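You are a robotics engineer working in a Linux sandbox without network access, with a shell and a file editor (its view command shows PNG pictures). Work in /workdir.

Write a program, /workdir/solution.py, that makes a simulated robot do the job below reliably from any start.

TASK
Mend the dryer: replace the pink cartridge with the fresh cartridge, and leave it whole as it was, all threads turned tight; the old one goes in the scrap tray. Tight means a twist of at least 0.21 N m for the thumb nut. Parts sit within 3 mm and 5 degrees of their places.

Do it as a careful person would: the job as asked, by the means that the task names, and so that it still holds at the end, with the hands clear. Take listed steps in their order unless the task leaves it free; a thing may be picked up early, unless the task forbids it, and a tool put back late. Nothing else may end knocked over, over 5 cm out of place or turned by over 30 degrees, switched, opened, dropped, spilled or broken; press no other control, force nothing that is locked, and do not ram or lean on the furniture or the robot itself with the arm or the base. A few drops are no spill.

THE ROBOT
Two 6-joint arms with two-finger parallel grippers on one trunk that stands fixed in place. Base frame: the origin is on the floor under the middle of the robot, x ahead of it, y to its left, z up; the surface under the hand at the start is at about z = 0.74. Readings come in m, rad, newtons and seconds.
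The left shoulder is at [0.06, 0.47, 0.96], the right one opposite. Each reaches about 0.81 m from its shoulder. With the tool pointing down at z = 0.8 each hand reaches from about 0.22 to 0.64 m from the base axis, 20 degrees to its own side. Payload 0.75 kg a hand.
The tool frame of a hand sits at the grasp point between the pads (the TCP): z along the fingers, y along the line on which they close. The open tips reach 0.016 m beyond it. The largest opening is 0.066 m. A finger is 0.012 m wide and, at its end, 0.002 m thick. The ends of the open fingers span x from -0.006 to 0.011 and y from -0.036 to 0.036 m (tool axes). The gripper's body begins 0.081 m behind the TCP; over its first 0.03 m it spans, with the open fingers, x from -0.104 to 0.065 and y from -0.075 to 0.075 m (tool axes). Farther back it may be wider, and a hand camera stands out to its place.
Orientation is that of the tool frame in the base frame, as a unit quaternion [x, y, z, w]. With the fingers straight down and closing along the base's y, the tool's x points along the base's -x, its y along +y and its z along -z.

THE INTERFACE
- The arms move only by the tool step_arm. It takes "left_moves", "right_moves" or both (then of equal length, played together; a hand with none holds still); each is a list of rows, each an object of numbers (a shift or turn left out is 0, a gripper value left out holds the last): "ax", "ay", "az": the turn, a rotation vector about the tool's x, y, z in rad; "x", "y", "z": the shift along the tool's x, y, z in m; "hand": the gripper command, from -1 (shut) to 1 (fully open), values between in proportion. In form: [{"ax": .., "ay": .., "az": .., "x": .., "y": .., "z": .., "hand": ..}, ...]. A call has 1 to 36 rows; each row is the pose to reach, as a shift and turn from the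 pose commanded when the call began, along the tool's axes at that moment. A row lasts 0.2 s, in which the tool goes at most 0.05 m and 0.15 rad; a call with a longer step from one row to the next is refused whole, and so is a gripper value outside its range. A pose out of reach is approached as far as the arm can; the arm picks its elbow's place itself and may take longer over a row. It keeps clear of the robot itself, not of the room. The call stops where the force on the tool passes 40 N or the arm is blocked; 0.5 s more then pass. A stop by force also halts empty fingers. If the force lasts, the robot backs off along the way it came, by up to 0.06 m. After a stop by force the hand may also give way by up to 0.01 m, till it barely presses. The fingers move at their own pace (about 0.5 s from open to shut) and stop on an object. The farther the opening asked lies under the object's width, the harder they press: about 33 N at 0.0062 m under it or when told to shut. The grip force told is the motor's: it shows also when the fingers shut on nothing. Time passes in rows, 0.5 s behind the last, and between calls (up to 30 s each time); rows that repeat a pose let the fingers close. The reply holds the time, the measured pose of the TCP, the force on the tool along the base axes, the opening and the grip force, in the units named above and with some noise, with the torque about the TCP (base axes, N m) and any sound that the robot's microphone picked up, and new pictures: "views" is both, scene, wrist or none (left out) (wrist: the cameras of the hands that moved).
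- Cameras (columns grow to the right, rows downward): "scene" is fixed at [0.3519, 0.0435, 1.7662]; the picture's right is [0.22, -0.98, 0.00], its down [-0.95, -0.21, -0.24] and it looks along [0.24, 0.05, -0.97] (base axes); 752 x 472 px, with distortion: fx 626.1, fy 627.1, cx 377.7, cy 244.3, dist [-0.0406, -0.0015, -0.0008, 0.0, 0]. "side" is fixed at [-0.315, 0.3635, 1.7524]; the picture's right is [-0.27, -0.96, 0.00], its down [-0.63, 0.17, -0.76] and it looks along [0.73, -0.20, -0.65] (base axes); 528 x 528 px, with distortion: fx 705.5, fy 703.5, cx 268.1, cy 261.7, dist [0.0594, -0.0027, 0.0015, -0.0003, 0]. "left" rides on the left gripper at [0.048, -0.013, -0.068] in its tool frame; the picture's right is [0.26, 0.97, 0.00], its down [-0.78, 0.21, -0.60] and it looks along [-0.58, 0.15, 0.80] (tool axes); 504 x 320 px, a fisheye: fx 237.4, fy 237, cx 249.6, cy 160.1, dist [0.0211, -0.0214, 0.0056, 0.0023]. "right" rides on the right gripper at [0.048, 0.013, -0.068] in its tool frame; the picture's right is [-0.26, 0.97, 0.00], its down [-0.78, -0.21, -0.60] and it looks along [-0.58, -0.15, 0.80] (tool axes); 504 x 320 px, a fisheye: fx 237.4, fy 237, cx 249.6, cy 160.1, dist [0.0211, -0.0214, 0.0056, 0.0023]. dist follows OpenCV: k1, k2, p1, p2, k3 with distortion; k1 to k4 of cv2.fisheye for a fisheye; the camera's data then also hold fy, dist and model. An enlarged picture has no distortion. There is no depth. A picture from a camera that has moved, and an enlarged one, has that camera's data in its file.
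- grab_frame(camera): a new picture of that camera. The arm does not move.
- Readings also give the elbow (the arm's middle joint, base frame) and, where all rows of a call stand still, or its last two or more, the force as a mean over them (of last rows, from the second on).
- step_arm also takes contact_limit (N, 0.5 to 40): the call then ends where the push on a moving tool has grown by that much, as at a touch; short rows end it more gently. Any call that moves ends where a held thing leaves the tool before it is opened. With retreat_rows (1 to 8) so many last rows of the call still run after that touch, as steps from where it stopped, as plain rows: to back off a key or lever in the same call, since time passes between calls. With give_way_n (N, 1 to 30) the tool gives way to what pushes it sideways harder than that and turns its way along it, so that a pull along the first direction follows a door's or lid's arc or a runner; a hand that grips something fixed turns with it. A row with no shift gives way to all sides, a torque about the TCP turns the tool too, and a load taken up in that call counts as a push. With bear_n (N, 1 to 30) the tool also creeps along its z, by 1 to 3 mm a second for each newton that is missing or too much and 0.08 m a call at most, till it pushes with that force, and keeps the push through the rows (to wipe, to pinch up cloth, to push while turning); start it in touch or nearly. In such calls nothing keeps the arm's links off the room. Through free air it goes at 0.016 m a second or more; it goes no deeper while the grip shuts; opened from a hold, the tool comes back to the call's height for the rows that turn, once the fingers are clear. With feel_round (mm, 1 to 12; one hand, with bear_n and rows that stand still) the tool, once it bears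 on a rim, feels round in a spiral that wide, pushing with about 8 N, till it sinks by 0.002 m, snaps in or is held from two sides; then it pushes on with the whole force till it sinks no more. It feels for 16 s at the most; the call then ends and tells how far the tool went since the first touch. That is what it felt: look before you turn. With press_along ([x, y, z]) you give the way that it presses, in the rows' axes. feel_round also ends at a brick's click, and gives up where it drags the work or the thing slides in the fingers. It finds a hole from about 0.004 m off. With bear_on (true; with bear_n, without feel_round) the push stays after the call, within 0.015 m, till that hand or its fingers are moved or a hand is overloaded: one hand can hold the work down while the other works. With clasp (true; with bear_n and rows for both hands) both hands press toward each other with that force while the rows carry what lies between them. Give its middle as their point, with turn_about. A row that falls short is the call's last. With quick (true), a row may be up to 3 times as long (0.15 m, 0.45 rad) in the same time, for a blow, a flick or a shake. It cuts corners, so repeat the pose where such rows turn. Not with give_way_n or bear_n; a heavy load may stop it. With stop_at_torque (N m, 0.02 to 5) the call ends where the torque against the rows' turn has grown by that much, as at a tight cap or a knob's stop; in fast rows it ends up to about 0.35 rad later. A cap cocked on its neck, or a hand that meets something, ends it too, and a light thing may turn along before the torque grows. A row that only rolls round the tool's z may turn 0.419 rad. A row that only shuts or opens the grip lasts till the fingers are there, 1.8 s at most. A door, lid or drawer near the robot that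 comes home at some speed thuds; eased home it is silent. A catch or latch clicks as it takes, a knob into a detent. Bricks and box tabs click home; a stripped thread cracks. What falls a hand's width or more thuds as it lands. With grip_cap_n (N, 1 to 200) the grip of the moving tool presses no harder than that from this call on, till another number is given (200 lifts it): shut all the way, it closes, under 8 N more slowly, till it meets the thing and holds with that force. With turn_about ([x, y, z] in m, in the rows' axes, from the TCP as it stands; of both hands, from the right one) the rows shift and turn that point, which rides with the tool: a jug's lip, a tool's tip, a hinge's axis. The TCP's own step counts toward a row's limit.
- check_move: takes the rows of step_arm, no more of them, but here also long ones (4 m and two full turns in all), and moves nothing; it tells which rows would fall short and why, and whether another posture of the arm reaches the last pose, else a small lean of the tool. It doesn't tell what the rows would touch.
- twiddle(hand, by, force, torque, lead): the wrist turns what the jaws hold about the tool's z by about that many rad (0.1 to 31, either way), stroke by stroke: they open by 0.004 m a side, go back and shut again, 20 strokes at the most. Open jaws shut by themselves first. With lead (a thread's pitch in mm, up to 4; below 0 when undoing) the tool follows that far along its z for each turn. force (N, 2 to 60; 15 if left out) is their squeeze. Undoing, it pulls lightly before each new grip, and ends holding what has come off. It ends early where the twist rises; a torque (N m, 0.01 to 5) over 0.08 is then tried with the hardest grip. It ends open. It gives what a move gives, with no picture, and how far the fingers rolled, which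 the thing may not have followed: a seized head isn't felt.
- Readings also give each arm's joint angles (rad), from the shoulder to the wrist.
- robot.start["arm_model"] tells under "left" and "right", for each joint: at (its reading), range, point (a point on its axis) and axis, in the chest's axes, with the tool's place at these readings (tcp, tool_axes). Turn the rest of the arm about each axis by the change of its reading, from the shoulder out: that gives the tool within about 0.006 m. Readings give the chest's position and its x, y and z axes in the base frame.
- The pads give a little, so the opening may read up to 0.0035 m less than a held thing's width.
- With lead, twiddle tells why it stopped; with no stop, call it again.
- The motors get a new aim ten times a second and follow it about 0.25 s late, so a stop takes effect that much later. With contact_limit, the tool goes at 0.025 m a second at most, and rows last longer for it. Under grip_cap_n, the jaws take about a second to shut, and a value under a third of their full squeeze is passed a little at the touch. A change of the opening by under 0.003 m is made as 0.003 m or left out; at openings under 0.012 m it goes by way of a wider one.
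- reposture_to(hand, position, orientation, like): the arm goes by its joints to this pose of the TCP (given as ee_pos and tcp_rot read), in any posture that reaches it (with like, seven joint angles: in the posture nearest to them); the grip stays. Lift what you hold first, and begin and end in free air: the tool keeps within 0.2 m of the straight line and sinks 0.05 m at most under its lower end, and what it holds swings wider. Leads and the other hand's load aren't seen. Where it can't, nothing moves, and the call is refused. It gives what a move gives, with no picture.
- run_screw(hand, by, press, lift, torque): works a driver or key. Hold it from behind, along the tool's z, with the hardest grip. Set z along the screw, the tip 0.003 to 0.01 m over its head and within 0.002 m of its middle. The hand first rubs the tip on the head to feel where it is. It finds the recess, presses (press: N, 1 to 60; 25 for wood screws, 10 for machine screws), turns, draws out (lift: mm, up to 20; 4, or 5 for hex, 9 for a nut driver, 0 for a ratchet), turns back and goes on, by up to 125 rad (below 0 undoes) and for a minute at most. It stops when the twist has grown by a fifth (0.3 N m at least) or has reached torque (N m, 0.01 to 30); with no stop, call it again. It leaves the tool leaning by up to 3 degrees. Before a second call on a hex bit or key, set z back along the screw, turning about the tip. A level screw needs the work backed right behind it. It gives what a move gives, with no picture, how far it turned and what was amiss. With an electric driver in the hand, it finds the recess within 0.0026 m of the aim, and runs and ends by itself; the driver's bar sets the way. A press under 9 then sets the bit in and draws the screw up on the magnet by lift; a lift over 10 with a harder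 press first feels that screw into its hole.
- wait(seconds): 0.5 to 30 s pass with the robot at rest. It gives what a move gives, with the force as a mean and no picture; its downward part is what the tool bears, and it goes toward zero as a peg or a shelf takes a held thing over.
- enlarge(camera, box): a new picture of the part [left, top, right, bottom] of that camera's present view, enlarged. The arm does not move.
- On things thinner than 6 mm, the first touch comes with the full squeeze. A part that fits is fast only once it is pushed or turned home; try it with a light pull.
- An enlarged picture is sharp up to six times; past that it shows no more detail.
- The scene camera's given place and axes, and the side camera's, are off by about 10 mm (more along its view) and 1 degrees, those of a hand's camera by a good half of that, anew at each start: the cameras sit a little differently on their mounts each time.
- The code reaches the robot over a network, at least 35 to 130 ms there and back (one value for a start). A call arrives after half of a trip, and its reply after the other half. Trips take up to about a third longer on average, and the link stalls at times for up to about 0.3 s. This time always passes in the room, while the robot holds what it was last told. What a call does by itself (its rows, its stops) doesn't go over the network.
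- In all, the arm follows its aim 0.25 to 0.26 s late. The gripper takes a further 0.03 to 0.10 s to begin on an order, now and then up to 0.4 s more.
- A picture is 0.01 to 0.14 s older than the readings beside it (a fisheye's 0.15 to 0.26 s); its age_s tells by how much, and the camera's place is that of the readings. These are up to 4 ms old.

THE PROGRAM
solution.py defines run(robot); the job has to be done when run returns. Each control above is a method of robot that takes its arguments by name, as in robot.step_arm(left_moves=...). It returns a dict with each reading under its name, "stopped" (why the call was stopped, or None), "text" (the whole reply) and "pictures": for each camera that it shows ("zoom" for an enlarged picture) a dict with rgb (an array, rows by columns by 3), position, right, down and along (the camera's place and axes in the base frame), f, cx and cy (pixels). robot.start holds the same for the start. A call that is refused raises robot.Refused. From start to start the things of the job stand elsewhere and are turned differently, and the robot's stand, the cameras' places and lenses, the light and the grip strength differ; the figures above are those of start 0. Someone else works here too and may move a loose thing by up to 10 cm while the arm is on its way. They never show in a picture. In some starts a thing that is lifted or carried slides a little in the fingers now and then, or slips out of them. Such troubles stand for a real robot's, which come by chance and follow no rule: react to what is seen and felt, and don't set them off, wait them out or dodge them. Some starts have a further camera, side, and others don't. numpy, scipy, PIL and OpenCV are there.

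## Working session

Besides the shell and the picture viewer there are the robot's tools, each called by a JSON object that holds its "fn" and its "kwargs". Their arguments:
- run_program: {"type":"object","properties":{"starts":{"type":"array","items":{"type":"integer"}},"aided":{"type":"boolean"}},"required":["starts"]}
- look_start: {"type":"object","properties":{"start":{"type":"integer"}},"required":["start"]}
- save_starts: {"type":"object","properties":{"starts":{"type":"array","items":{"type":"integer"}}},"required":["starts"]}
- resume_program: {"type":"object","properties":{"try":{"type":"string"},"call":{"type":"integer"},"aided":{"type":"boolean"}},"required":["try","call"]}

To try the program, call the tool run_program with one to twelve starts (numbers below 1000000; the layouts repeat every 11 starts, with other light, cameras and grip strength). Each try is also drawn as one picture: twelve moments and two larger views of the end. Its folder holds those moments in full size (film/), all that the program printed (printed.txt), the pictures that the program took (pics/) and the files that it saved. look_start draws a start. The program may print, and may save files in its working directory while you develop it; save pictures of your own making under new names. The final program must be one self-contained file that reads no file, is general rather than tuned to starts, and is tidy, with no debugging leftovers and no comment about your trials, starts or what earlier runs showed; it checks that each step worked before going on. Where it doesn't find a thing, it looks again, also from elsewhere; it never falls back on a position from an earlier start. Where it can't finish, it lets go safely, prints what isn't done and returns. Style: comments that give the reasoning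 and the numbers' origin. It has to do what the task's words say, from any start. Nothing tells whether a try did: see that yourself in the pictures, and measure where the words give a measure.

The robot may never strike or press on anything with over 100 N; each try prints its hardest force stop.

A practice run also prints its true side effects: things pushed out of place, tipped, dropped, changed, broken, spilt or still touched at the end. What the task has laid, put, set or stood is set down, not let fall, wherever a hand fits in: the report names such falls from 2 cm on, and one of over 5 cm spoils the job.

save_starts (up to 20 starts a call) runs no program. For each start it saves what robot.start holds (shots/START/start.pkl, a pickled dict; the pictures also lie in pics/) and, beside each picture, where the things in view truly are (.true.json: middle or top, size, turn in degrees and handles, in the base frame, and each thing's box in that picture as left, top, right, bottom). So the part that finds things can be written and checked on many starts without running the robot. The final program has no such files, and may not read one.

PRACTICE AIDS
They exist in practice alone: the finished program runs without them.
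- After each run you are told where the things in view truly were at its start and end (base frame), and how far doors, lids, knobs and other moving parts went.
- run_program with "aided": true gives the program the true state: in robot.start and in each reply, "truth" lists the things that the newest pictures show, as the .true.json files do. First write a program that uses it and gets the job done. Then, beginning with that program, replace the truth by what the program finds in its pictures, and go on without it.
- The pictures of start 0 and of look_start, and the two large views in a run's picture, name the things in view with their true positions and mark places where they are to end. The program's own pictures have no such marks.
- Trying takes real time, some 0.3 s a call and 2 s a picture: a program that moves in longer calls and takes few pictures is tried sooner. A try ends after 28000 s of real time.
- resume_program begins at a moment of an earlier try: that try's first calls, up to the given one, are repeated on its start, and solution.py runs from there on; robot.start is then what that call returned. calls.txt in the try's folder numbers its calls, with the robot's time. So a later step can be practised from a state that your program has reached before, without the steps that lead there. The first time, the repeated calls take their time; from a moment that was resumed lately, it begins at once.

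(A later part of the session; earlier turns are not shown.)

```bash
cd /workdir; cat src/e_room.py; sed -n 1,290p src/g_job.py
```

```text
# ---------------------------------------------------------------- the table from above

class Survey:
    """A picture from above, laid flat on the table in cells of 2.5 mm."""

    CELL, CORNER, CELLS = 0.0025, np.array([0.05, -0.6]), (440, 700)

    def __init__(self, view):
        self.view = view
        self.grid = self.CORNER + self.CELL * np.dstack(np.indices(self.CELLS))
        pixels = view.project(apply(inv(view.pose), np.dstack([self.grid, np.full(self.CELLS, TABLE_Z)])))
        self.seen = ((pixels > 1) & (pixels < view.size - 2)).all(2)
        self.rgb = sample(cv2.GaussianBlur(view.rgb, (0, 0), 0.8), pixels)
        red, green, blue = np.log(self.rgb + 8).transpose(2, 0, 1)
        # Colours are taken as ratios to the table's, which fills most of the space
        # in front of the robot; that takes out the light and the camera's cast.
        colour = np.dstack([red - green, blue - green, green])
        ahead = self.seen & (abs(self.grid - (0.5, 0.15)) < (0.2, 0.3)).all(2)
        table = np.median(colour[ahead if ahead.any() else self.seen], 0)
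        self.red, self.blue, self.light = (colour - table).transpose(2, 0, 1)
        self.yellow = self.seen & (self.blue < -0.27) & (self.red > 0.15) & (self.light > -0.4)
        self.azure, self.pink = (self.blue > 0.3) & (self.red < -0.1), (self.red > 0.35) & (self.blue > -0.3)
        # Glare makes the table as white as paper, but it has no edges.  So the bare table
        # is every smooth patch that on the whole has the table's colour.
        smooth = cv2.GaussianBlur(colour * (2, 2, 1), (0, 0), 1.0)
        self.steep = norm(np.dstack(np.gradient(smooth, axis=(0, 1))), axis=2)
        count, patches = cv2.connectedComponents(((self.steep < 0.04) & self.seen).astype(np.uint8), connectivity=4)
        self.bare = np.zeros(self.CELLS, bool)
        for label in np.flatnonzero(np.bincount(patches.ravel(), minlength=count)[1:] > 400) + 1:
            patch = patches == label
            if abs(np.median(self.red[patch])) < 0.09 and abs(np.median(self.blue[patch])) < 0.12:
                self.bare |= patch & (self.blue > -0.25) & (self.light > -1.0)
        self.room = self.depth(self.bare)

    @classmethod
    def depth(cls, mask):
        """For each cell, how far inside the mask it lies."""
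        return cv2.distanceTransform(mask.astype(np.uint8), cv2.DIST_L2, 5).clip(max=1000) * cls.CELL

    def share(self, mask, inner, outer):
        """For each cell, the share of the ring around it that the mask covers."""
        reach = int(outer / self.CELL)
        radius = norm(np.indices((2 * reach + 1,) * 2) - reach, axis=0) * self.CELL
        ring = ((radius >= inner) & (radius <= outer)).astype(np.float32)
        return cv2.filter2D(mask.astype(np.float32), -1, ring / ring.sum())

    def changes(self, earlier):
        """Where the picture differs from an earlier one of the same camera by more than grain and soft
        shadows do.  Even the clear jacket darkens the table by a tenth."""
        step = cv2.GaussianBlur(np.log((self.rgb + 30) / (earlier.rgb + 30)), (0, 0), 1.0)
        shade = cv2.medianBlur((128 + 200 * step).clip(0, 255).astype(np.uint8), 51) / 200 - 0.64
        step = norm(step - shade, axis=2)
        return (step > 0.04 + 4 * np.median(step[earlier.bare])) & self.seen

    def disc(self, radius):
        return cv2.getStructuringElement(cv2.MORPH_ELLIPSE, (2 * round(radius / self.CELL) + 1,) * 2)

    def hidden(self, things, margin=0.005):
        """The cells that (pose, shape)s hide from the camera."""
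        cover, eye = np.zeros(self.CELLS, np.uint8), self.view.pose[:3, 3]
        for pose, shape in things:
            for piece in shape:
                rays = apply(pose, piece.points) - eye
                spots = eye[:2] + rays[:, :2] * (TABLE_Z - eye[2]) / np.minimum(rays[:, 2:], -0.005)
                cells = ((spots.clip(-20, 20) - self.CORNER) / self.CELL).astype(np.int32)
                cv2.fillConvexPoly(cover, cv2.convexHull(cells[:, ::-1].copy()), 1)
        return cv2.dilate(cover, self.disc(margin)) > 0

    def foreign(self, things):
        """The cells within 10 mm of what is not bare table, a thin line, or one of the things with its shadow."""
        rest = (~self.bare & ~self.hidden(things, 0.035)).astype(np.uint8)
        return cv2.dilate(cv2.erode(rest, self.disc(0.005)), self.disc(0.015)) > 0

    def table_top(self):
        """The cells well inside the table's outline."""
        corners = cv2.convexHull(cv2.findNonZero(self.bare.astype(np.uint8)))
        return cv2.erode(cv2.fillConvexPoly(np.zeros(self.CELLS, np.uint8), corners, 1), self.disc(0.015)) > 0

    def walls(self, square):
        """Walls along the table's far edges, which run along the axes of this pose."""
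        ways = [axis * np.sign(axis[0]) for axis in square[:3, :2].T]
        return [Piece([1000 * (((self.grid[self.bare] @ way[:2]).max() + depth) * way + along * np.cross(UP, way) + height * UP)
                       for depth in (0, 0.3) for along in (-1, 1) for height in (0.7, 1.4)]) for way in ways]

    def peaks(self, merit, apart, height, count):
        """The foot points of things that show at this height where the merit is highest."""
        places, eye = [], self.view.pose[:3, 3]
        while len(places) < count and merit.max() > 0.01:
            spot = self.grid[np.unravel_index(merit.argmax(), self.CELLS)]
            merit = merit * (norm(self.grid - spot, axis=2) > apart)
            places.append(np.r_[spot + (eye[:2] - spot) * height / (eye[2] - TABLE_Z), TABLE_Z])
        return places

    def islands(self, mask, radius, height, count=3):
        """The best places for a patch of the mask with bare table around it, unlike the leaflet's drawings."""
        mask = mask & self.seen
        merit = self.share(mask, 0, radius) - self.share(mask, radius + 0.02, radius + 0.045)
        return self.peaks(merit * self.share(self.bare, radius + 0.025, radius + 0.05)**2, radius + 0.02, height, count)

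    def find(self, shape, places, yaws=(0.0,)):
        """The pose at one of the places in which the shape fits the picture best, or None."""
        to_camera, doubt = inv(self.view.pose), spread(0.015, 0.015, 0.002, 0.01, 0.01, 0.2)
        fits = [match(self.view, shape, to_camera @ standing(place, yaw), doubt, tries=0, reach=12)
                for place in places for yaw in yaws]
        best = max(fits, key=lambda fit: fit.score, default=None)
        if best is None or best.score < 0.2:
            return None
        pose = self.view.pose @ best.pose
        return standing(np.r_[pose[:2, 3], TABLE_Z], np.arctan2(pose[1, 0], pose[0, 0]))

    def leaflet(self, dryer):
        """A wedge that holds the leaflet, the nearest large white sheet: it rises from its foot
        by 0.27 m over 0.19 m.  An empty list if there is none."""
        white = self.seen & ~self.bare & (self.light > -0.3) & (self.red > 0.07) & (self.blue > -0.15)
        sheet = cv2.morphologyEx(white.astype(np.uint8), cv2.MORPH_OPEN, np.ones((5, 5), np.uint8))
        sheet = cv2.morphologyEx(sheet, cv2.MORPH_CLOSE, np.ones((5, 5), np.uint8))
        edges = []
        for contour in cv2.findContours(sheet, cv2.RETR_EXTERNAL, cv2.CHAIN_APPROX_SIMPLE)[0]:
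            if cv2.contourArea(contour) * self.CELL**2 < 0.02:
                continue
            filled = cv2.fillPoly(np.zeros_like(sheet), [contour], 1)
            core = cv2.erode(filled, np.ones((13, 13), np.uint8))  # drops the lid where it seems to touch
            cells = np.argwhere(filled & cv2.dilate(core, np.ones((15, 15), np.uint8))).astype(np.int32)
            if len(cells):
                corners = self.CORNER + self.CELL * cv2.approxPolyDP(cv2.convexHull(cells), 8, True)[:, 0]
                edges += [(a, b) for a, b in zip(corners, np.roll(corners, -1, 0)) if norm(a - b) > 0.15]
        if not edges:
            return []
        a, b = min(edges, key=lambda edge: norm(np.linspace(*edge, 20) - dryer[:2], axis=1).min())
        along = np.r_[b - a, 0] / norm(b - a)
        back = np.cross(UP, along) * np.sign(np.cross(UP, along)[:2] @ (a - dryer[:2]))
        ends = np.r_[a, TABLE_Z] - 0.01 * along, np.r_[b, TABLE_Z] + 0.01 * along
        return [Piece([1000 * (end + depth * back + height * UP) for end in ends
                       for depth, height in ((0, 0), (0.19, 0.27), (0.25, 0.27), (0.25, 0))])]

    @classmethod
    def at(cls, values, positions):
        """What a map of the cells holds at these places; beyond its border, nothing."""
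        cells = np.round((positions[..., :2] - cls.CORNER) / cls.CELL).astype(int)
        inside = ((cells >= 0) & (cells < cls.CELLS)).all(-1)
        return values[cells[..., 0] * inside, cells[..., 1] * inside] * inside


# ---------------------------------------------------------------- finding things

class Finder(Bench):
    """Keeps the bench's picture of the world true."""

    def __init__(self, robot):
        super().__init__(Hand(robot, "left"), Hand(robot, "right"))
        self.robot = robot
        self.scene = View(robot.start["pictures"]["scene"]).pose
        self.covered = None  # the cells that the parts hid in the first survey

    def overview(self):
        height, width = self.robot.start["pictures"]["scene"]["rgb"].shape[:2]
        return View(self.robot.enlarge(camera="scene", box=[0, 0, width, height])["pictures"]["zoom"], self.scene)

    def vantages(self):
        """The table from one place after another, each with the hand that looks: the scene camera
        first, with the arms out of its way, then the hands from high up."""
        for hand in self.hands:
            self.hover(hand)
        yield None, Survey(self.overview())
        for hand, heading in ([(self.left, heading) for heading in (-0.3, -0.9, 0.3, 0.9)]
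                              + [(self.right, heading) for heading in (0.9, 0.3)]):
            self.hover(self.left if hand is self.right else self.right)
            self.hover(hand, heading)
            view = hand.look(0.6, 0.3)
            view.pose = hand.camera
            yield hand, Survey(view)

    def close_up(self, camera, pose, point):
        """The 0.18 m around a point, enlarged.  A hand's fisheye maps angles, the scene camera tangents."""
        lens = self.robot.start["pictures"][camera]
        ray = apply(inv(pose), point)
        scale = 1 / ray[2] if camera == "scene" else np.arctan2(norm(ray[:2]), ray[2]) / norm(ray[:2])
        half, size = lens["f"] * 0.09 / norm(ray), np.array(lens["rgb"].shape[1::-1])
        middle = np.clip((lens["cx"], lens["cy"]) + lens["f"] * scale * ray[:2], half, size - half)
        box = [int(v) for v in (*(middle - half), *(middle + half))]
        return View(self.robot.enlarge(camera=camera, box=box)["pictures"]["zoom"], pose)

    def whole_dryer(self):
        return (BASE[:3] + [lathe([(28, 24), (28, 114)])]
                + [piece.raised(part.seat) for part in (self.lid, self.nut) for piece in part.upper])

    def find_tray(self, top):
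        tray = top.find(TRAY, top.islands(top.yellow, 0.06, 0.02, 1), np.arange(8) * np.pi / 8)
        self.tray = self.tray if tray is None else tray

    def find_fresh(self, top):
        """By its blue body or, since sunlight can bleach that, by its white cap."""
        apart = norm(top.grid - self.dryer[:2, 3], axis=2) > 0.065
        pale = (top.blue > 0.05) & (top.light > -0.3)
        pose = top.find(CARTRIDGE, top.islands(top.azure & apart, 0.02, 0.04) + top.islands(pale & apart, 0.02, 0.06, 2))
        self.fresh.pose = self.fresh.pose if pose is None else pose

    def look_round(self):
        """Finds dryer, fresh cartridge, tray and leaflet."""
        for _, top in self.vantages():
            self.survey = self.survey or top
            if self.dryer is None:
                slate = (top.blue > 0) & (top.light < -0.1) & ~top.bare
                self.dryer = top.find(self.whole_dryer(), top.islands(slate, 0.05, 0.024), np.arange(8) * np.pi / 8)
            if self.dryer is not None and self.fresh.pose is None:
                self.find_fresh(top)
            if self.tray is None:
                self.find_tray(top)
            if self.fresh.pose is not None and self.tray is not None:
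                break
        else:
            raise Trouble("the dryer, the fresh cartridge or the tray is not to be seen")
        self.fixtures = TRUNK + self.survey.leaflet(self.dryer[:3, 3])
        self.put_dryer(self.dryer)

    def put_dryer(self, pose):
        self.dryer = pose
        for part in (self.nut, self.lid, self.jacket, self.pink):
            part.pose, part.on_rod, part.doubt = self.seat(part).pose, True, ON_THE_ROD

    def meet_dryer(self):
        """Finds the dryer with the hand camera.  It is bolted down, so it is the landmark from now on."""
        hand = self.left
        hand.find_eye()
        out = self.dryer[:3, 3] - hand.chain.shoulder
        doubt = spread(0.02, 0.02, 0.0005, 0.001, 0.001, 0.04)
        for swivel, height in ((0, 0.22), (0.8, 0.24), (-0.8, 0.24)):
            axes = tool_axes(np.arctan2(out[1], out[0]) + swivel)
            self.travel(hand, frame(axes, self.dryer[:3, 3] + height * UP + 0.04 * axes[:, 0]))
            view = hand.look(0.55, 0.1)
            # From far off the square base looks the same after a quarter turn.
            found = max((hand.sight(view, self.whole_dryer(), self.dryer @ standing(np.zeros(3), yaw), doubt,
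                                    tries=24, reach=60) for yaw in (0, np.pi / 2)), key=lambda s: s.score)
            if found.score > CLEAR:
                break
        else:
            raise Trouble("the hand camera does not find the dryer")
        # Once the dryer is the landmark, all that is left unsure is what the picture leaves open.
        hand.believe(found._replace(doubt=spread(0.001, 0.001, 0.001, 0.005, 0.005, 0.005)))
        self.align_scene(found.pose[:3, 3], np.arctan2(found.pose[1, 0], found.pose[0, 0]))

    def align_scene(self, foot, yaw):
        """The scene camera's map of the table is up to 40 mm off; the dryer in it tells by how much."""
        spots = [foot + (x, y, 0) for x, y in itertools.product((-0.025, 0, 0.025), repeat=2)]
        seen = self.survey.find(self.whole_dryer(), spots, [yaw])
        if seen is not None:
            self.scene = self.survey.view.pose = moved(self.scene, (foot - seen[:3, 3]) * (1, 1, 0))
            self.survey = Survey(self.survey.view)
        # Half a turn changes only the side of the nozzles, and there the table is not bare.
        self.put_dryer(min((standing(foot, yaw + half) for half in (0, np.pi)),
                           key=lambda pose: Survey.at(self.survey.room, apply(pose, NOZZLE_TIPS)).sum()))
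        self.find_fresh(self.survey)
        self.find_tray(self.survey)

    def map_room(self):
        """Notes what else stands about.  A second picture shows what the parked left arm hid in the first."""
        self.fixtures = TRUNK + self.survey.leaflet(self.dryer[:3, 3]) + self.survey.walls(self.dryer)
        known, second = self.things() + [(self.tray, TRAY)], Survey(self.overview())
        self.foreign = self.survey.foreign([thing for thing in known if thing[1] is not self.fixtures])
        self.clutter = self.survey.foreign(known) & second.foreign(known) & (self.survey.table_top() | second.table_top())
        self.covered = self.survey.hidden([(part.pose, part.hull) for part in self.parts], 0.01)

    def sight_dryer(self, hand, view, but=None):
        """Corrects the hand's pose by the dryer.  The base's rounded edges can mislead in sunlight; once
        the lid is seated, which has only 0.5 mm of play, its near and sharp rims count as well."""
        mounted, shape = [part for part in self.parts if part.on_rod and part is not hand.part], BASE
        if self.lid in mounted and but is not self.lid:
            mounted.remove(self.lid)
            shape = BASE + [piece.raised(self.lid.seat) for piece in LID]
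        found = hand.sight(view, shape, self.dryer, np.zeros((6, 6)), [(part.pose, part.hull) for part in mounted])
        if found.score > SEEN + 0.05:
            hand.believe(found)
        return found.score > SEEN + 0.05

    def sight_part(self, hand, part):
        """Looks for a part where it should be, and takes the news."""
        view = hand.look()
        if part.on_rod:
            self.sight_dryer(hand, view, part)
            part.pose = moved(self.dryer, UP * self.on_dryer(part.pose)[1])
        others = [(other.pose, other.hull) for other in self.parts
                  if other is not part and not (other.on_rod and part.on_rod)]
        # The small black nut shows its tilt poorly, and on the dryer the base's rims pass for a part's foot.
        vague = part.on_rod or part is self.nut and part.doubt is not LEANING and abs(part.pose[2, 2]) > 0.9
        found = hand.sight(view, part.shape(), part.pose, part.own_doubt(part.pose, part.doubt), others,
                           anchor=UP * 0.8 * part.height if vague else None)
        if found.score < SEEN + 0.05 * bool(part.unproven) or norm(found.error[:3]) > 0.025:
            raise Trouble(f"the {part.name} is not where it was")
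        if part is self.nut and part.unproven and not part.on_rod:
            if not collar_agrees(view, inv(hand.corrected(hand.read, found.error) @ hand.eye) @ found.pose):
                raise Trouble("the nut lies the other way round")
        hand.believe(found)
        if found.score > SURE + 0.1:
            part.unproven.clear()
        part.pose, part.doubt = found.pose, ON_THE_ROD if part.on_rod else SEEN_CLOSE

    def sight_hold(self, hand, view):
        """Measures how the part sits in the fingers: the pads centre it, but it can slide and swing between them.
        A long slide or a wide swing is rare, so it has to fit clearly better."""
        pads, best = frame(None, (0, 0, 0.013)), None
        about_pads = carry_over(inv(hand.hold) @ pads)
        for play, swung in [(1, 0), (3, 0)] + [(2, side * angle) for angle in (0.4, 0.7, 1.0) for side in (1, -1)]:
            if best and best.score > (CLEAR if swung else SURE):
                break
            doubt = spread(0.002 * play, 0.0007, 0.003 * play, 0.015, 0.06 * play, 0.01)
            doubt = about_pads @ doubt @ about_pads.T + spread(0, 0, 0, 0, 0, 0.4)
            hold = pads @ frame(turn([0, swung, 0])) @ inv(pads) @ hand.hold
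            fit = match(view, hand.part.shape(), inv(hand.eye) @ hold, doubt, hand.in_the_way()[:1], tries=16 * play)
            if not best or fit.score > best.score + 0.07:
                best = fit
        if best.score > SEEN:
            hand.hold = hand.eye @ best.pose
        return best.score > SEEN

    # ---- a part that has slipped or has been moved

    def suspects(self, part, hand, top):
        """The spots that show something new which no known thing accounts for, the likeliest first, and how
        likely each cell is to show the part.  New is what differs from the first survey or, where that has
        no bare table to compare with, what has edges."""
        known = self.things(part) + [(hand.pose, fingers(hand.gap, whole=True))] if hand else self.things(part)[:-1]
        changed = np.zeros(top.CELLS, bool) if hand else top.changes(self.survey) & ~self.covered
        unknown = top.seen if hand else self.covered
        cells = ((changed | unknown) & ~top.hidden(known, 0.01 if hand else 0.005)) * np.where(self.foreign, 0.35 * (not hand), 1)
        size = max(part.radius, part.height / 2)
        merit = cv2.GaussianBlur((cells * (changed | (top.steep > 0.03))).astype(np.float32), (0, 0), 0.6 * size / top.CELL)
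        away = norm(top.grid - part.middle()[:2], axis=2)
        merit *= (merit > 0.1) * (merit >= cv2.dilate(merit, top.disc(0.01))) / (1 + (away / 0.3)**2)
        return top.peaks(merit, size, min(part.radius, part.height / 2), 6), cells

    def search(self, part):
        """Finds a part anew, and tells whether that is beyond doubt.  If it was lost over the rod or
        shows nowhere else, it has likely slid back down the rod, where it shows poorly from afar."""
        seat, best = self.seat(part).pose @ frame(None, UP * 0.005 * (part is self.nut)), (0.0, None)
        for hand, top in self.vantages():
            if not hand:
                self.find_tray(top)
            score, pose = self.scan(part, hand, top)
            if score > best[0]:
                best = score, self.borne(part, pose, top.view.pose)
            if (self.next_on_rod(part) and not part.misses(seat)
                    and best[0] < (SURE if self.on_dryer(part.pose)[0] < 0.015 else SEEN)):
                best = CLEAR, (seat, ON_THE_ROD)
            if best[0] >= CLEAR:
                break
        if best[0] < SEEN / 2:
            raise Trouble(f"the {part.name} is nowhere to be seen")
        part.pose, part.doubt = best[1]
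        part.lost, part.on_rod = False, part.pose is seat
        part.unproven.append(part.pose)
        return best[0] > SURE

    def scan(self, part, hand, top):
        """The best (score, pose) on the suspect spots: first for each way in which the part can rest
        on a table, then, on the likeliest two, for any tilt, since it may lean on something."""
        spots, cells = self.suspects(part, hand, top)
        views, best = {}, (0.0, None)
        any_tilt = np.radians(np.arange(22.5, 90 if part.either_end else 180, 22.5))
        for index, leaning in [(i, False) for i in range(len(spots))] + [(i, True) for i in range(len(spots[:2]))]:
            if best[0] > (CLEAR + 0.05 if leaning else SURE):
                break
            if index not in views:
                views[index] = self.close_up(hand.side if hand else "scene", top.view.pose, spots[index] + UP * part.radius)
            for tilt in any_tilt if leaning else part.rests:
                count = 1 if np.sin(tilt) < 0.1 else 12 if part.either_end and not leaning else 24
                for heading in np.arange(count) * np.pi / 12:
                    score, pose = self.try_pose(views[index], part, part.resting(spots[index], tilt, heading), leaning)
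                    if score > best[0]:  # it has to cover cells that may show it, too
                        under = top.hidden([(pose, part.hull)], 0)
                        score *= min(1, cells[under].mean() / 0.5)
                        if part.upper is CARTRIDGE:  # the two differ only in colour, and their caps not even in that
                            own, other = (top.azure, top.pink) if part is self.fresh else (top.pink, top.azure)
                            score *= own[under].sum() >= other[under].sum()
                        best = max(best, (score, pose), key=lambda option: option[0])
        return best

    def next_on_rod(self, part):
        below = {self.nut: [self.lid], self.lid: [self.jacket], self.jacket: [self.pink, self.fresh]}.get(part)
        return any(other.on_rod for other in below) if below else not any(other.on_rod for other in self.parts)

    def try_pose(self, view, part, pose, leaning):
        """How well a part fits the picture near a pose, and where.  A leaning pose has to fit a little better."""
        to_camera, tip = inv(view.pose), 0.15 if leaning else 0.03
        doubt = part.own_doubt(pose, spread(0.02, 0.02, 0.015, tip, tip, 0.15))
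        blockers = [(to_camera @ where, shape) for where, shape in self.things(part)[:-1]]
        reach = int(view.f * 0.02 / norm((to_camera @ pose)[:3, 3]))
        fit = match(view, part.shape(pose), to_camera @ pose, doubt, blockers, tries=0, reach=reach)
        pose = view.pose @ fit.pose
        score = fit.score - 0.1 * part.misses(pose, (pose - view.pose)[:3, 3]) - 0.05 * leaning
        if part is self.nut and not collar_agrees(view, fit.pose):
            score *= 0.5
        return score, pose

    def borne(self, part, pose, camera):
        """From afar the distance is unsure, so the part is slid along the line of sight until it rests
        on the table or on what stands there.  Gives its pose and doubt."""
        middle, things = part.middle(pose), self.things(part)
        ray = camera[:3, 3] - middle
        tilt = angle_between(pose[:3, 2], UP)
        rest = min(part.rests, key=lambda rest: abs(rest - tilt))
        leaning = abs(rest - tilt) > 0.12
        pose = part.resting(middle, tilt if leaning else rest, np.arctan2(pose[1, 2], pose[0, 2]))
        pose = moved(pose, middle - part.middle(pose))
        for height in np.arange(0, 0.04, 0.004):
            pose = moved(pose, ray / ray[2] * (TABLE_Z + height - apply(pose, part.skin)[:, 2].min()))
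            gap = self.clearance(apply(pose, part.skin), things)
            if gap > -0.005:
                break
        return pose, LEANING if leaning or gap < 0.004 else SEEN_FROM_AFAR


# ---------------------------------------------------------------- the job

class Job(Finder):
    PITCH = 0.00125  # the rod is an M8
    TIGHT = 0.33     # N m beyond friction: 0.21 is asked, and the gears may swallow a quarter
    ROLL = 2.7       # a stroke goes from -ROLL to ROLL of the wrist's 3.05

    def __init__(self, robot):
        super().__init__(robot)
        self.steps = ([(part, "table") for part in (self.nut, self.lid, self.jacket)] + [(self.pink, "tray")]
                      + [(part, "rod") for part in (self.fresh, self.jacket, self.lid, self.nut)] + [(self.pink, "tray")])

    # ---- picking up

    def approach(self, part, grip):
        """Brings the open hand before a part and looks at it.  Gives the tool's pose for the grip,
        or None if the part lies so differently that a new plan is called for."""
        hand, part.pose = grip.hand, grip.source.pose
        self.hover(self.right if hand is self.left else self.left)
        if not hand.eye_known:
            hand.find_eye()
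        grasp = self.posture(hand, part, grip.hold, grip.source).tool
```

```bash
cd /workdir; sed -n 290,650p src/g_job.py
```

```text
        grasp = self.posture(hand, part, grip.hold, grip.source).tool
        hand.open(self.opening(part))
        self.travel(hand, backed(grasp, self.standoff(part) + 2 * np.sqrt(part.doubt[0, 0])))
        self.sight_part(hand, part)
        shift = norm(part.middle() - part.middle(grip.source.pose))
        tilt = angle_between(part.pose[:3, 2], grip.source.pose[:3, 2])
        grasp = carried(grasp, grip.source.pose, part.pose)
        return grasp if shift < 0.015 and tilt < 0.15 and np.isfinite(self.strain(hand, grasp)) else None

    def pick(self, part, grip):
        """Takes a part and lifts it clear; False if that needs a new plan."""
        hand, grasp = grip.hand, self.approach(part, grip)
        if grasp is None:
            return False
        near = backed(grasp, self.standoff(part) - 0.012)
        hand.line(near)
        hand.settle(near, within=0.0015)
        hand.line(grasp)
        for _ in range(3):
            if hand.borne > 7 and not part.on_rod:  # the finger tips are on the table
                grasp = moved(grasp, UP * (hand.pose[2, 3] - grasp[2, 3] + 0.002))
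                hand.relax()
                hand.line(grasp)
        before = part.pose
        self.sight_part(hand, part)
        hand.settle(carried(grasp, before, part.pose), within=0.0006 if part is self.nut else 0.001)
        if part is self.nut and part.on_rod:
            self.unscrew(hand)
        else:
            self.pinch(hand, part)
        part.on_rod = False
        self.raise_part(hand, grip.source)
        return True

    def pinch(self, hand, part):
        hold = inv(hand.pose) @ part.pose
        hand.shut()
        if not -0.005 < hand.gap - part.width < 0.002:  # the pads give by up to 3.5 mm
            raise Trouble(f"the fingers did not close on the {part.name}")
        hold[1, 3] -= apply(hold, UP * part.grip)[1]
        hand.part, hand.hold = part, hold
        part.unproven.clear()

    def raise_part(self, hand, place):
        foot = place.pose[:3, 3] + UP * self.lift(hand.part, place)
        for _ in range(3):
            rest = foot - (hand.pose @ hand.hold)[:3, 3]
            if rest[2] < 0.004:
                break
            hand.line(moved(hand.pose, rest if place.kind == "rod" else UP * rest[2]), 0.008)
            self.sight_hold(hand, hand.look())

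    # ---- putting down

    def lower(self, hand, goal, stride):
        """Takes the part straight down to the tool's goal, unless something bears it first.  Friction
        hides a light touch in the force reading, but the hand stays behind its aim, with about
        1 N per mm.  In free air, too, it sticks for a step or two, but not for four."""
        foot, heights, stuck, free = hand.hold[:3, 3], [hand.pose[2, 3]], False, max(0, hand.borne)
        while (miss := hand.miss(goal, foot))[2] < -0.001:
            step = 0.002 if stuck else np.clip(-miss[2], 0.002, stride)
            if step > 0.004:
                hand.line(moved(goal, -UP * (miss[2] + step)))
            else:
                hand.creep(np.r_[0.7 * miss[:2], -step], foot, stuck)  # a full correction would overshoot
            heights.append(hand.pose[2, 3])
            stuck = heights[-2] - heights[-1] < step / 2
            if len(heights) > 4 and heights[-5] - heights[-1] < 0.0022 or stuck and hand.borne > free + 14:
                return False
        return True

    def let_go(self, hand):
        part = hand.part
        opening = self.opening(part)
        hand.relax()
        part.pose = hand.pose @ hand.hold
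        hand.open(opening)
        hand.line(backed(hand.pose, self.standoff(part)))

    def tray_has_moved(self):
        """Whether the scene camera sees more than 4 square cm of yellow off the tray's place."""
        top = Survey(self.overview())
        around = apply(inv(self.tray), np.dstack([top.grid, np.zeros(top.CELLS)]))[..., :2]
        off = (abs(around) > 0.095).any(2) & (norm(around, axis=2) < 0.2) & ~self.survey.yellow
        return (top.yellow & off).sum() * top.CELL**2 > 0.0004

    def set_down(self, hand, place):
        part = hand.part
        for _ in range(3):  # a part that has swung on the way calls for another posture
            for place in [place] + self.tray_places() * (place.kind == "tray"):
                if posture := self.posture(hand, part, hand.hold, place):
                    break
            else:
                raise Trouble(f"the {part.name} sits too crooked in the fingers for its place")
            self.travel(hand, moved(posture.tool, UP * self.lift(part, place)))
            before = posture.tool @ hand.hold
            self.sight_hold(hand, hand.look())
            tool = carried(posture.tool, posture.tool @ hand.hold, before)
            if angle_between(tool[:3, 2], posture.tool[:3, 2]) < 0.15:
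                break
        if place.kind == "tray" and self.tray_has_moved():
            raise Trouble("the tray has been moved")
        hand.line(moved(tool, UP * self.lift(part, place)))
        if self.lower(hand, moved(tool, UP * 0.014), 0.006) and self.lower(hand, moved(tool, -UP * 0.025), 0.003):
            raise Trouble(f"nothing bears the {part.name}")
        if hand.pose[2, 3] > tool[2, 3] + 0.024:
            self.survey.room[norm(self.survey.grid - place.pose[:2, 3], axis=2) < 0.08] = 0
            raise Trouble(f"something is in the way of the {part.name}")
        self.let_go(hand)
        if place.kind == "fallen":
            part.lost = True
        else:
            part.pose, part.doubt = standing(np.r_[part.pose[:2, 3], place.pose[2, 3]]), SEEN_CLOSE
            self.sight_part(hand, part)

    # ---- onto the rod

    def over_rod(self, hand, tool, height):
        """The tool pose, turned as little as may be, that holds the part upright on the rod's axis."""
        return carried(tool, tool @ hand.hold, moved(self.dryer, UP * height))

    def sight_both(self, hand):
        """The pose of the held part, from a look at it and at the dryer."""
        view = hand.look()
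        if not (self.sight_hold(hand, view) and self.sight_dryer(hand, view)):
            raise Trouble(f"the {hand.part.name} and the dryer are not to be seen together")
        return hand.pose @ hand.hold

    def line_up(self, hand, tool, shift):
        """Brings the part's foot just over the rod, looking until the camera has nothing more to correct."""
        for _ in range(4):
            tool = self.over_rod(hand, tool, ROD_TOP + 0.006)
            hand.settle(moved(tool, shift), hand.hold[:3, 3], 0.001)
            believed = hand.pose @ hand.hold
            if norm((self.sight_both(hand) - believed)[:2, 3]) < 0.0005:
                break
        return tool

    def thread_on(self, hand):
        """Gets the part's hole over the rod's tip.  After a miss it aims to three sides, by about the play
        of the tip in the hole; then it looks anew from another side and aims wider."""
        part, fixes = hand.part, len(hand.fixes)
        play = min(part.bore - 0.003, 0.003)
        for lap in range(3):
            posture = self.posture(hand, part, hand.hold, self.seat(part))
            if not posture:
                raise Trouble(f"the {part.name} sits too crooked in the fingers for the rod")
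            # From beside the rod the camera sees the rod's tip, which the part hides later.
            tool = self.over_rod(hand, posture.tool, self.OVER_ROD)
            self.travel(hand, moved(tool, tool[:3, :2] @ (-0.005, -0.045 * np.sign(hand.eye[1, 3]))))
            self.sight_both(hand)
            for side in range(4):
                hand.line(self.over_rod(hand, tool, self.OVER_ROD))
                if part is self.nut:  # wound back, the wrist has a stroke left to start the thread with
                    hand.check_hold(self.wind_to(hand, self.ROLL - 1.2 * lap))
                    tool = hand.pose
                shift = turn(UP * (2.1 * side + lap))[:, 0] * play * (0.8 + 0.4 * lap) * (side > 0)
                tool = self.line_up(hand, tool, shift)
                if self.lower(hand, moved(self.over_rod(hand, tool, ROD_TOP - 0.011), shift), 0.002):
                    if part is self.nut:
                        raise Trouble("the nut passes the rod by")
                    return tool
                if self.on_tip(self.sight_both(hand)) or part is self.nut and not self.comes_away(hand):
                    return tool
            hand.shunned.append(posture.tool)
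            del hand.fixes[fixes:]
        raise Trouble(f"the {part.name} does not go onto the rod")

    def on_tip(self, pose):
        """Whether the rod's tip is in a part's hole.  The nut sinks 3 mm before the thread takes it;
        a part that has missed stays within 1 mm of the top."""
        aside, height = self.on_dryer(pose)
        return aside < 0.003 and height < ROD_TOP - 0.002

    def mount(self, hand):
        part = hand.part
        tool = self.thread_on(hand)
        if part is not self.nut:
            self.slide_home(hand, tool)
        elif norm(hand.hold[:2, 3]) < 0.0012:  # off the wrist's axis, it is turned only after a new grip
            hand.check_hold(self.wind_to(hand, -self.ROLL, 0.25))
        self.let_go(hand)
        part.on_rod, part.doubt = True, ON_THE_ROD
        part.pose = moved(self.dryer, UP * self.on_dryer(part.pose)[1])

    def slide_home(self, hand, tool):
        """Lowers the part onto its seat; where it hangs on a rim, it is tried 1.2 mm to another side."""
        part = hand.part
        for attempt in range(5):
            shift = 0.0012 * (attempt > 0) * np.array([np.cos(attempt * 1.6), np.sin(attempt * 1.6), 0])
            home = moved(self.over_rod(hand, tool, part.seat), shift)
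            if attempt:
                hand.line(moved(home, UP * (hand.pose[2, 3] - home[2, 3] + 0.004)))
            if self.lower(hand, moved(home, UP * 0.014), 0.008):
                self.lower(hand, moved(home, -UP * 0.008), 0.002)
            self.sight_hold(hand, hand.look())
            if self.on_dryer(hand.pose @ hand.hold)[1] < part.seat + 0.0025:
                return
        if self.on_dryer(hand.pose @ hand.hold)[1] > part.seat + 0.012:
            raise Trouble(f"the {part.name} sticks on the rod")

    def secure(self, part):
        """Checks a part on the rod against the task's 3 mm, and tightens the nut.  At that height
        a part lies flat on its seat: 5 degrees of tilt would lift its middle by more than 2 mm."""
        grip = next(self.grips(part, self.place_of(part), True), None)
        if not grip or self.approach(part, grip) is None:
            return False
        if part is self.nut:
            return self.on_tip(part.pose) and self.tighten(grip.hand)
        aside, height = self.on_dryer(part.pose)
        return aside < 0.003 and abs(height - part.seat) < 0.0025

    # ---- the thread

    def wind_to(self, hand, roll, stride=0.4, **options):
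        """Turns the wrist to an angle that grows the way a nut comes off."""
        return hand.roll(-hand.chain.roll_way * hand.joints[5] - roll, stride, **options)

    def centre_on_nut(self, hand, height):
        """Sets the open hand upright on the rod's axis, with the nut's foot at this height."""
        tool = frame(swing(hand.pose[:3, 2], -UP) @ hand.pose[:3, :3])
        hand.settle(moved(tool, self.dryer[:3, 3] + UP * (height + nominal_hold(self.nut, 0)[2, 3])))
        self.nut.pose = moved(self.dryer, UP * height)

    def comes_away(self, hand):
        """Pulls with 7 mm of the arm's spring.  On the thread the nut gives 0.4 mm at most."""
        start = hand.pose
        hand.line(moved(start, UP * 0.007))
        if hand.pose[2, 3] - start[2, 3] > 0.002:
            return True
        hand.relax()
        return False

    def unscrew(self, hand):
        height = self.on_dryer(self.nut.pose)[1]
        for _ in range(14):  # it takes six turns, or seven strokes
            hand.open(self.nut.width + 0.012)
            hand.check_hold(self.wind_to(hand, -self.ROLL))
            self.centre_on_nut(hand, height)
            self.pinch(hand, self.nut)
            hand.check_hold(self.wind_to(hand, self.ROLL))
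            if self.comes_away(hand):
                return
            height = min(height + self.PITCH * self.ROLL / np.pi, ROD_TOP - 0.002)
        raise Trouble("the nut does not come off")

    def regrip_nut(self, hand):
        """Winds the open hand back for a new stroke.  Tells the wrist's friction, read as it ran free."""
        hand.open(self.nut.width + 0.012)
        hand.check_hold(self.wind_to(hand, self.ROLL))
        friction = abs(hand.torque[2])
        self.sight_part(hand, self.nut)
        self.centre_on_nut(hand, self.on_dryer(self.nut.pose)[1])
        self.pinch(hand, self.nut)
        return friction

    def tighten(self, hand):
        """Runs the nut down until the twist rises, then on in small steps; tells whether it is tight
        on its seat.  The seat gives 0.3 N m a radian.  Near 0.4 N m the fingers ride over the nut's
        corners; then they take a new grip."""
        frictions, best = [], 0.0
        for stroke in range(12):
            frictions.append(self.regrip_nut(hand))
            above = self.on_dryer(self.nut.pose)[1] - self.nut.seat
            if above > 0.005:  # not yet a turn on the thread
                if stroke > 3:
                    break
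                self.lower(hand, moved(hand.pose, -UP * 0.01), 0.002)
            stopped = self.wind_to(hand, -self.ROLL, 0.25, stop_at_torque=0.2)
            hand.relax()
            if stopped and above < 0.0025:
                break
        for _ in range(5 if stopped and above < 0.0025 else 0):
            frictions.append(self.regrip_nut(hand))
            twists, gap = [0.0], hand.gap
            while best < self.TIGHT and len(twists) < 40 and hand.gap > gap - 0.0012 and twists[-1] > max(twists) - 0.1:
                hand.check_hold(hand.roll(0.07))
                twists.append(hand.torque[2] - np.median(frictions))
                best = max(best, np.mean(twists[-2:]))  # a single reading is 0.02 N m unsure
            if best >= self.TIGHT:
                break
        hand.open(self.opening(self.nut))
        hand.line(backed(hand.pose, self.standoff(self.nut)))
        return best > 0.27

    # ---- the whole

    def carry(self, leg):
        if leg.place.kind == "rod":
            self.mount(leg.grip.hand)
        else:
            self.set_down(leg.grip.hand, leg.place)

    def get_clear(self, hand, part):
        """After a mishap: stands down what the hand still carries, or opens it and takes it up."""
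        for _ in range(3):
            try:
                if hand.part and not part.on_rod:
                    held = hand.pose @ hand.hold
                    self.raise_part(hand, Place("rod" if self.on_dryer(held)[0] < 0.03 else "table", held))
                    self.carry(self.aside(part, [Grip(0, hand, 0, hand.hold, None)]))
                elif hand.pose[2, 3] < hand.chain.shoulder[2] + 0.07:
                    hand.open(max(hand.gap, self.opening(part)))
                    hand.line(moved(hand.pose, UP * 0.04))
                return
            except Trouble as trouble:
                print(f"While getting clear: {trouble}")
        if hand.part:
            self.lower(hand, moved(hand.pose, UP * (TABLE_Z - hand.pose[2, 3])), 0.004)
            self.let_go(hand)

    def bring(self, part, goal):
        """Gets a part onto the "table", into the "tray" or onto the "rod", whatever happens on the way."""
        for _ in range(14):
            sure = not part.lost or self.search(part) or goal == "tray"  # what is in doubt is put in place anew
            fixes = [len(hand.fixes) for hand in self.hands]
            try:
                if sure and self.place_of(part).kind == goal and (goal != "rod" or self.secure(part)):
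                    return
                leg = self.plan(part, goal)
                if self.pick(part, leg.grip):
                    self.carry(leg)
            except Trouble as trouble:
                print(f"Trying again: {trouble}")
                for hand, count in zip(self.hands, fixes):
                    self.get_clear(hand, part)
                    del hand.fixes[count:]  # they may stem from a false sighting
                part.lost, part.on_rod = True, False
        raise Trouble(f"the {part.name} would not go to the {goal}")

    def work(self):
        self.look_round()
        self.meet_dryer()
        self.map_room()
        while self.steps:
            part, goal = self.steps[0]
            part.lost = len(self.steps) == 1  # the last step is a second look, since someone else works here too
            self.bring(part, goal)
            self.steps.pop(0)

    def withdraw(self):
        for hand in self.hands:
            try:
                self.hover(hand)
            except Trouble as trouble:
                print(f"The {hand.side} hand is not parked: {trouble}")


def run(robot):
    job = Job(robot)
    try:
        job.work()
    except Trouble as trouble:
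        print(f"Giving up: {trouble}")
        for part, goal in dict.fromkeys(job.steps):
            print(f"Not done: the {part.name} to the {goal}")
    job.withdraw()
```

```bash
cd /workdir/dev; cat mk.sh; echo ----; cat t71.py; echo ----; cat ed.py; echo ---; cat r.py; ls ../runs | tail -30; awk 'length>120 {print FILENAME": "FNR": "length}' ../src/*.py
```

```text
#!/bin/sh
# mk.sh [extra.py]: development build;  mk.sh final: the clean program
cd /workdir; if [ "$1" = final ]; then cat src/[a-z]_*.py > solution.py; else cat src/[a-z]_*.py dev/foot.py ${1:+dev/$1} > solution.py; fi; python3 -m py_compile solution.py
----
from st import *
_go=go
def go(j,part,goal):
    s=''; t=time.time()
    for k in range(6):
        if j.place_of(part).kind==goal: break
        try: leg=j.plan(part,goal)
        except Trouble as e: s+=' FAIL'; break
        h=leg.grip.hand; sh=[h and j.joints_for(h,j.posture(h,part,leg.grip.hold,p).tool)[1] for p in (leg.grip.source,leg.place)]
        part.pose=leg.place.pose; part.on_rod=leg.place.kind=='rod'
        s+=' %s%.0f c%.1f sh%.2f/%.2f %s%s;'%(h.side[0],np.degrees(leg.grip.lean),leg.cost,*sh,leg.place.kind,'' if part.on_rod else str((part.pose[:2,3]*100).round().astype(int)))
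    return s+' %.0fs'%(time.time()-t)
for i in map(int,sys.argv[1:]):
    j=load(RUNS[i]); print(i,*[part.name[:3]+go(j,part,goal) for part,goal in ((j.nut,'table'),(j.lid,'table'),(j.jacket,'table'),(j.pink,'tray'),(j.fresh,'rod'))],flush=True)
----
def sub(p,a,b):
    p='/workdir/src/'+p if '/' not in p else p
    s=open(p).read(); assert s.count(a)==1,(p,a,s.count(a)); open(p,'w').write(s.replace(a,b))
def between(p,a,b,new):
    """replace from the start of a up to (not including) b"""
    p='/workdir/src/'+p if '/' not in p else p
    s=open(p).read(); assert s.count(a)==1,(p,a,s.count(a)); i=s.index(a); j=s.index(b,i+1) if b else len(s); open(p,'w').write(s[:i]+new+s[j:])
---
# recovery digest: r.py run...
import sys,re,glob
for run in sorted(sum([glob.glob('/workdir/runs/%s*'%a) for a in sys.argv[1:]],[])):
    print('==',run[14:]); on=False; spots=[]
    for l in open(run+'/out.txt'):
        l=re.sub(r' +',' ',l.strip()).replace('[ ','[').replace(' ]',']').replace(' -> None','').replace('. ',' ').replace('.]',']')
        if 'DROP' in l or 'Trying' in l or 'While' in l or 'Not done' in l or 'Error' in l or 'STOP' in l and 'torque grew' not in l:
            on=True
            if 'slipped out' not in l: print(l[:130])
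        elif ' bring ' in l: on=False
        elif on and ' spot ' in l: spots.append(re.search(r' (-?\d\.\d\d) ',l).group(1))
        elif on and re.search(r'\] search ->|\] search (rod|table|tray|fallen)|TRUE|plan ->|secure -> False',l): print(' ',l[:110], ' '.join(spots)); spots=[]
034_start26
034_start27
034_start28
034_start29
034_start30
034_start31
038_start30
038_start32
038_start34
038_start35
038_start36
038_start37
038_start38
038_start39
038_start40
038_start41
038_start42
038_start43
039_start30
039_start44
039_start45
039_start46
039_start47
039_start48
039_start49
039_start50
039_start51
039_start52
039_start53
039_start54
../src/d_arm.py: 196: 125
../src/e_room.py: 82: 128
../src/f_plan.py: 93: 121
../src/f_plan.py: 300: 122
../src/g_job.py: 52: 121
../src/g_job.py: 117: 122
../src/g_job.py: 181: 130
../src/g_job.py: 183: 124
../src/g_job.py: 220: 124
../src/g_job.py: 279: 122
```

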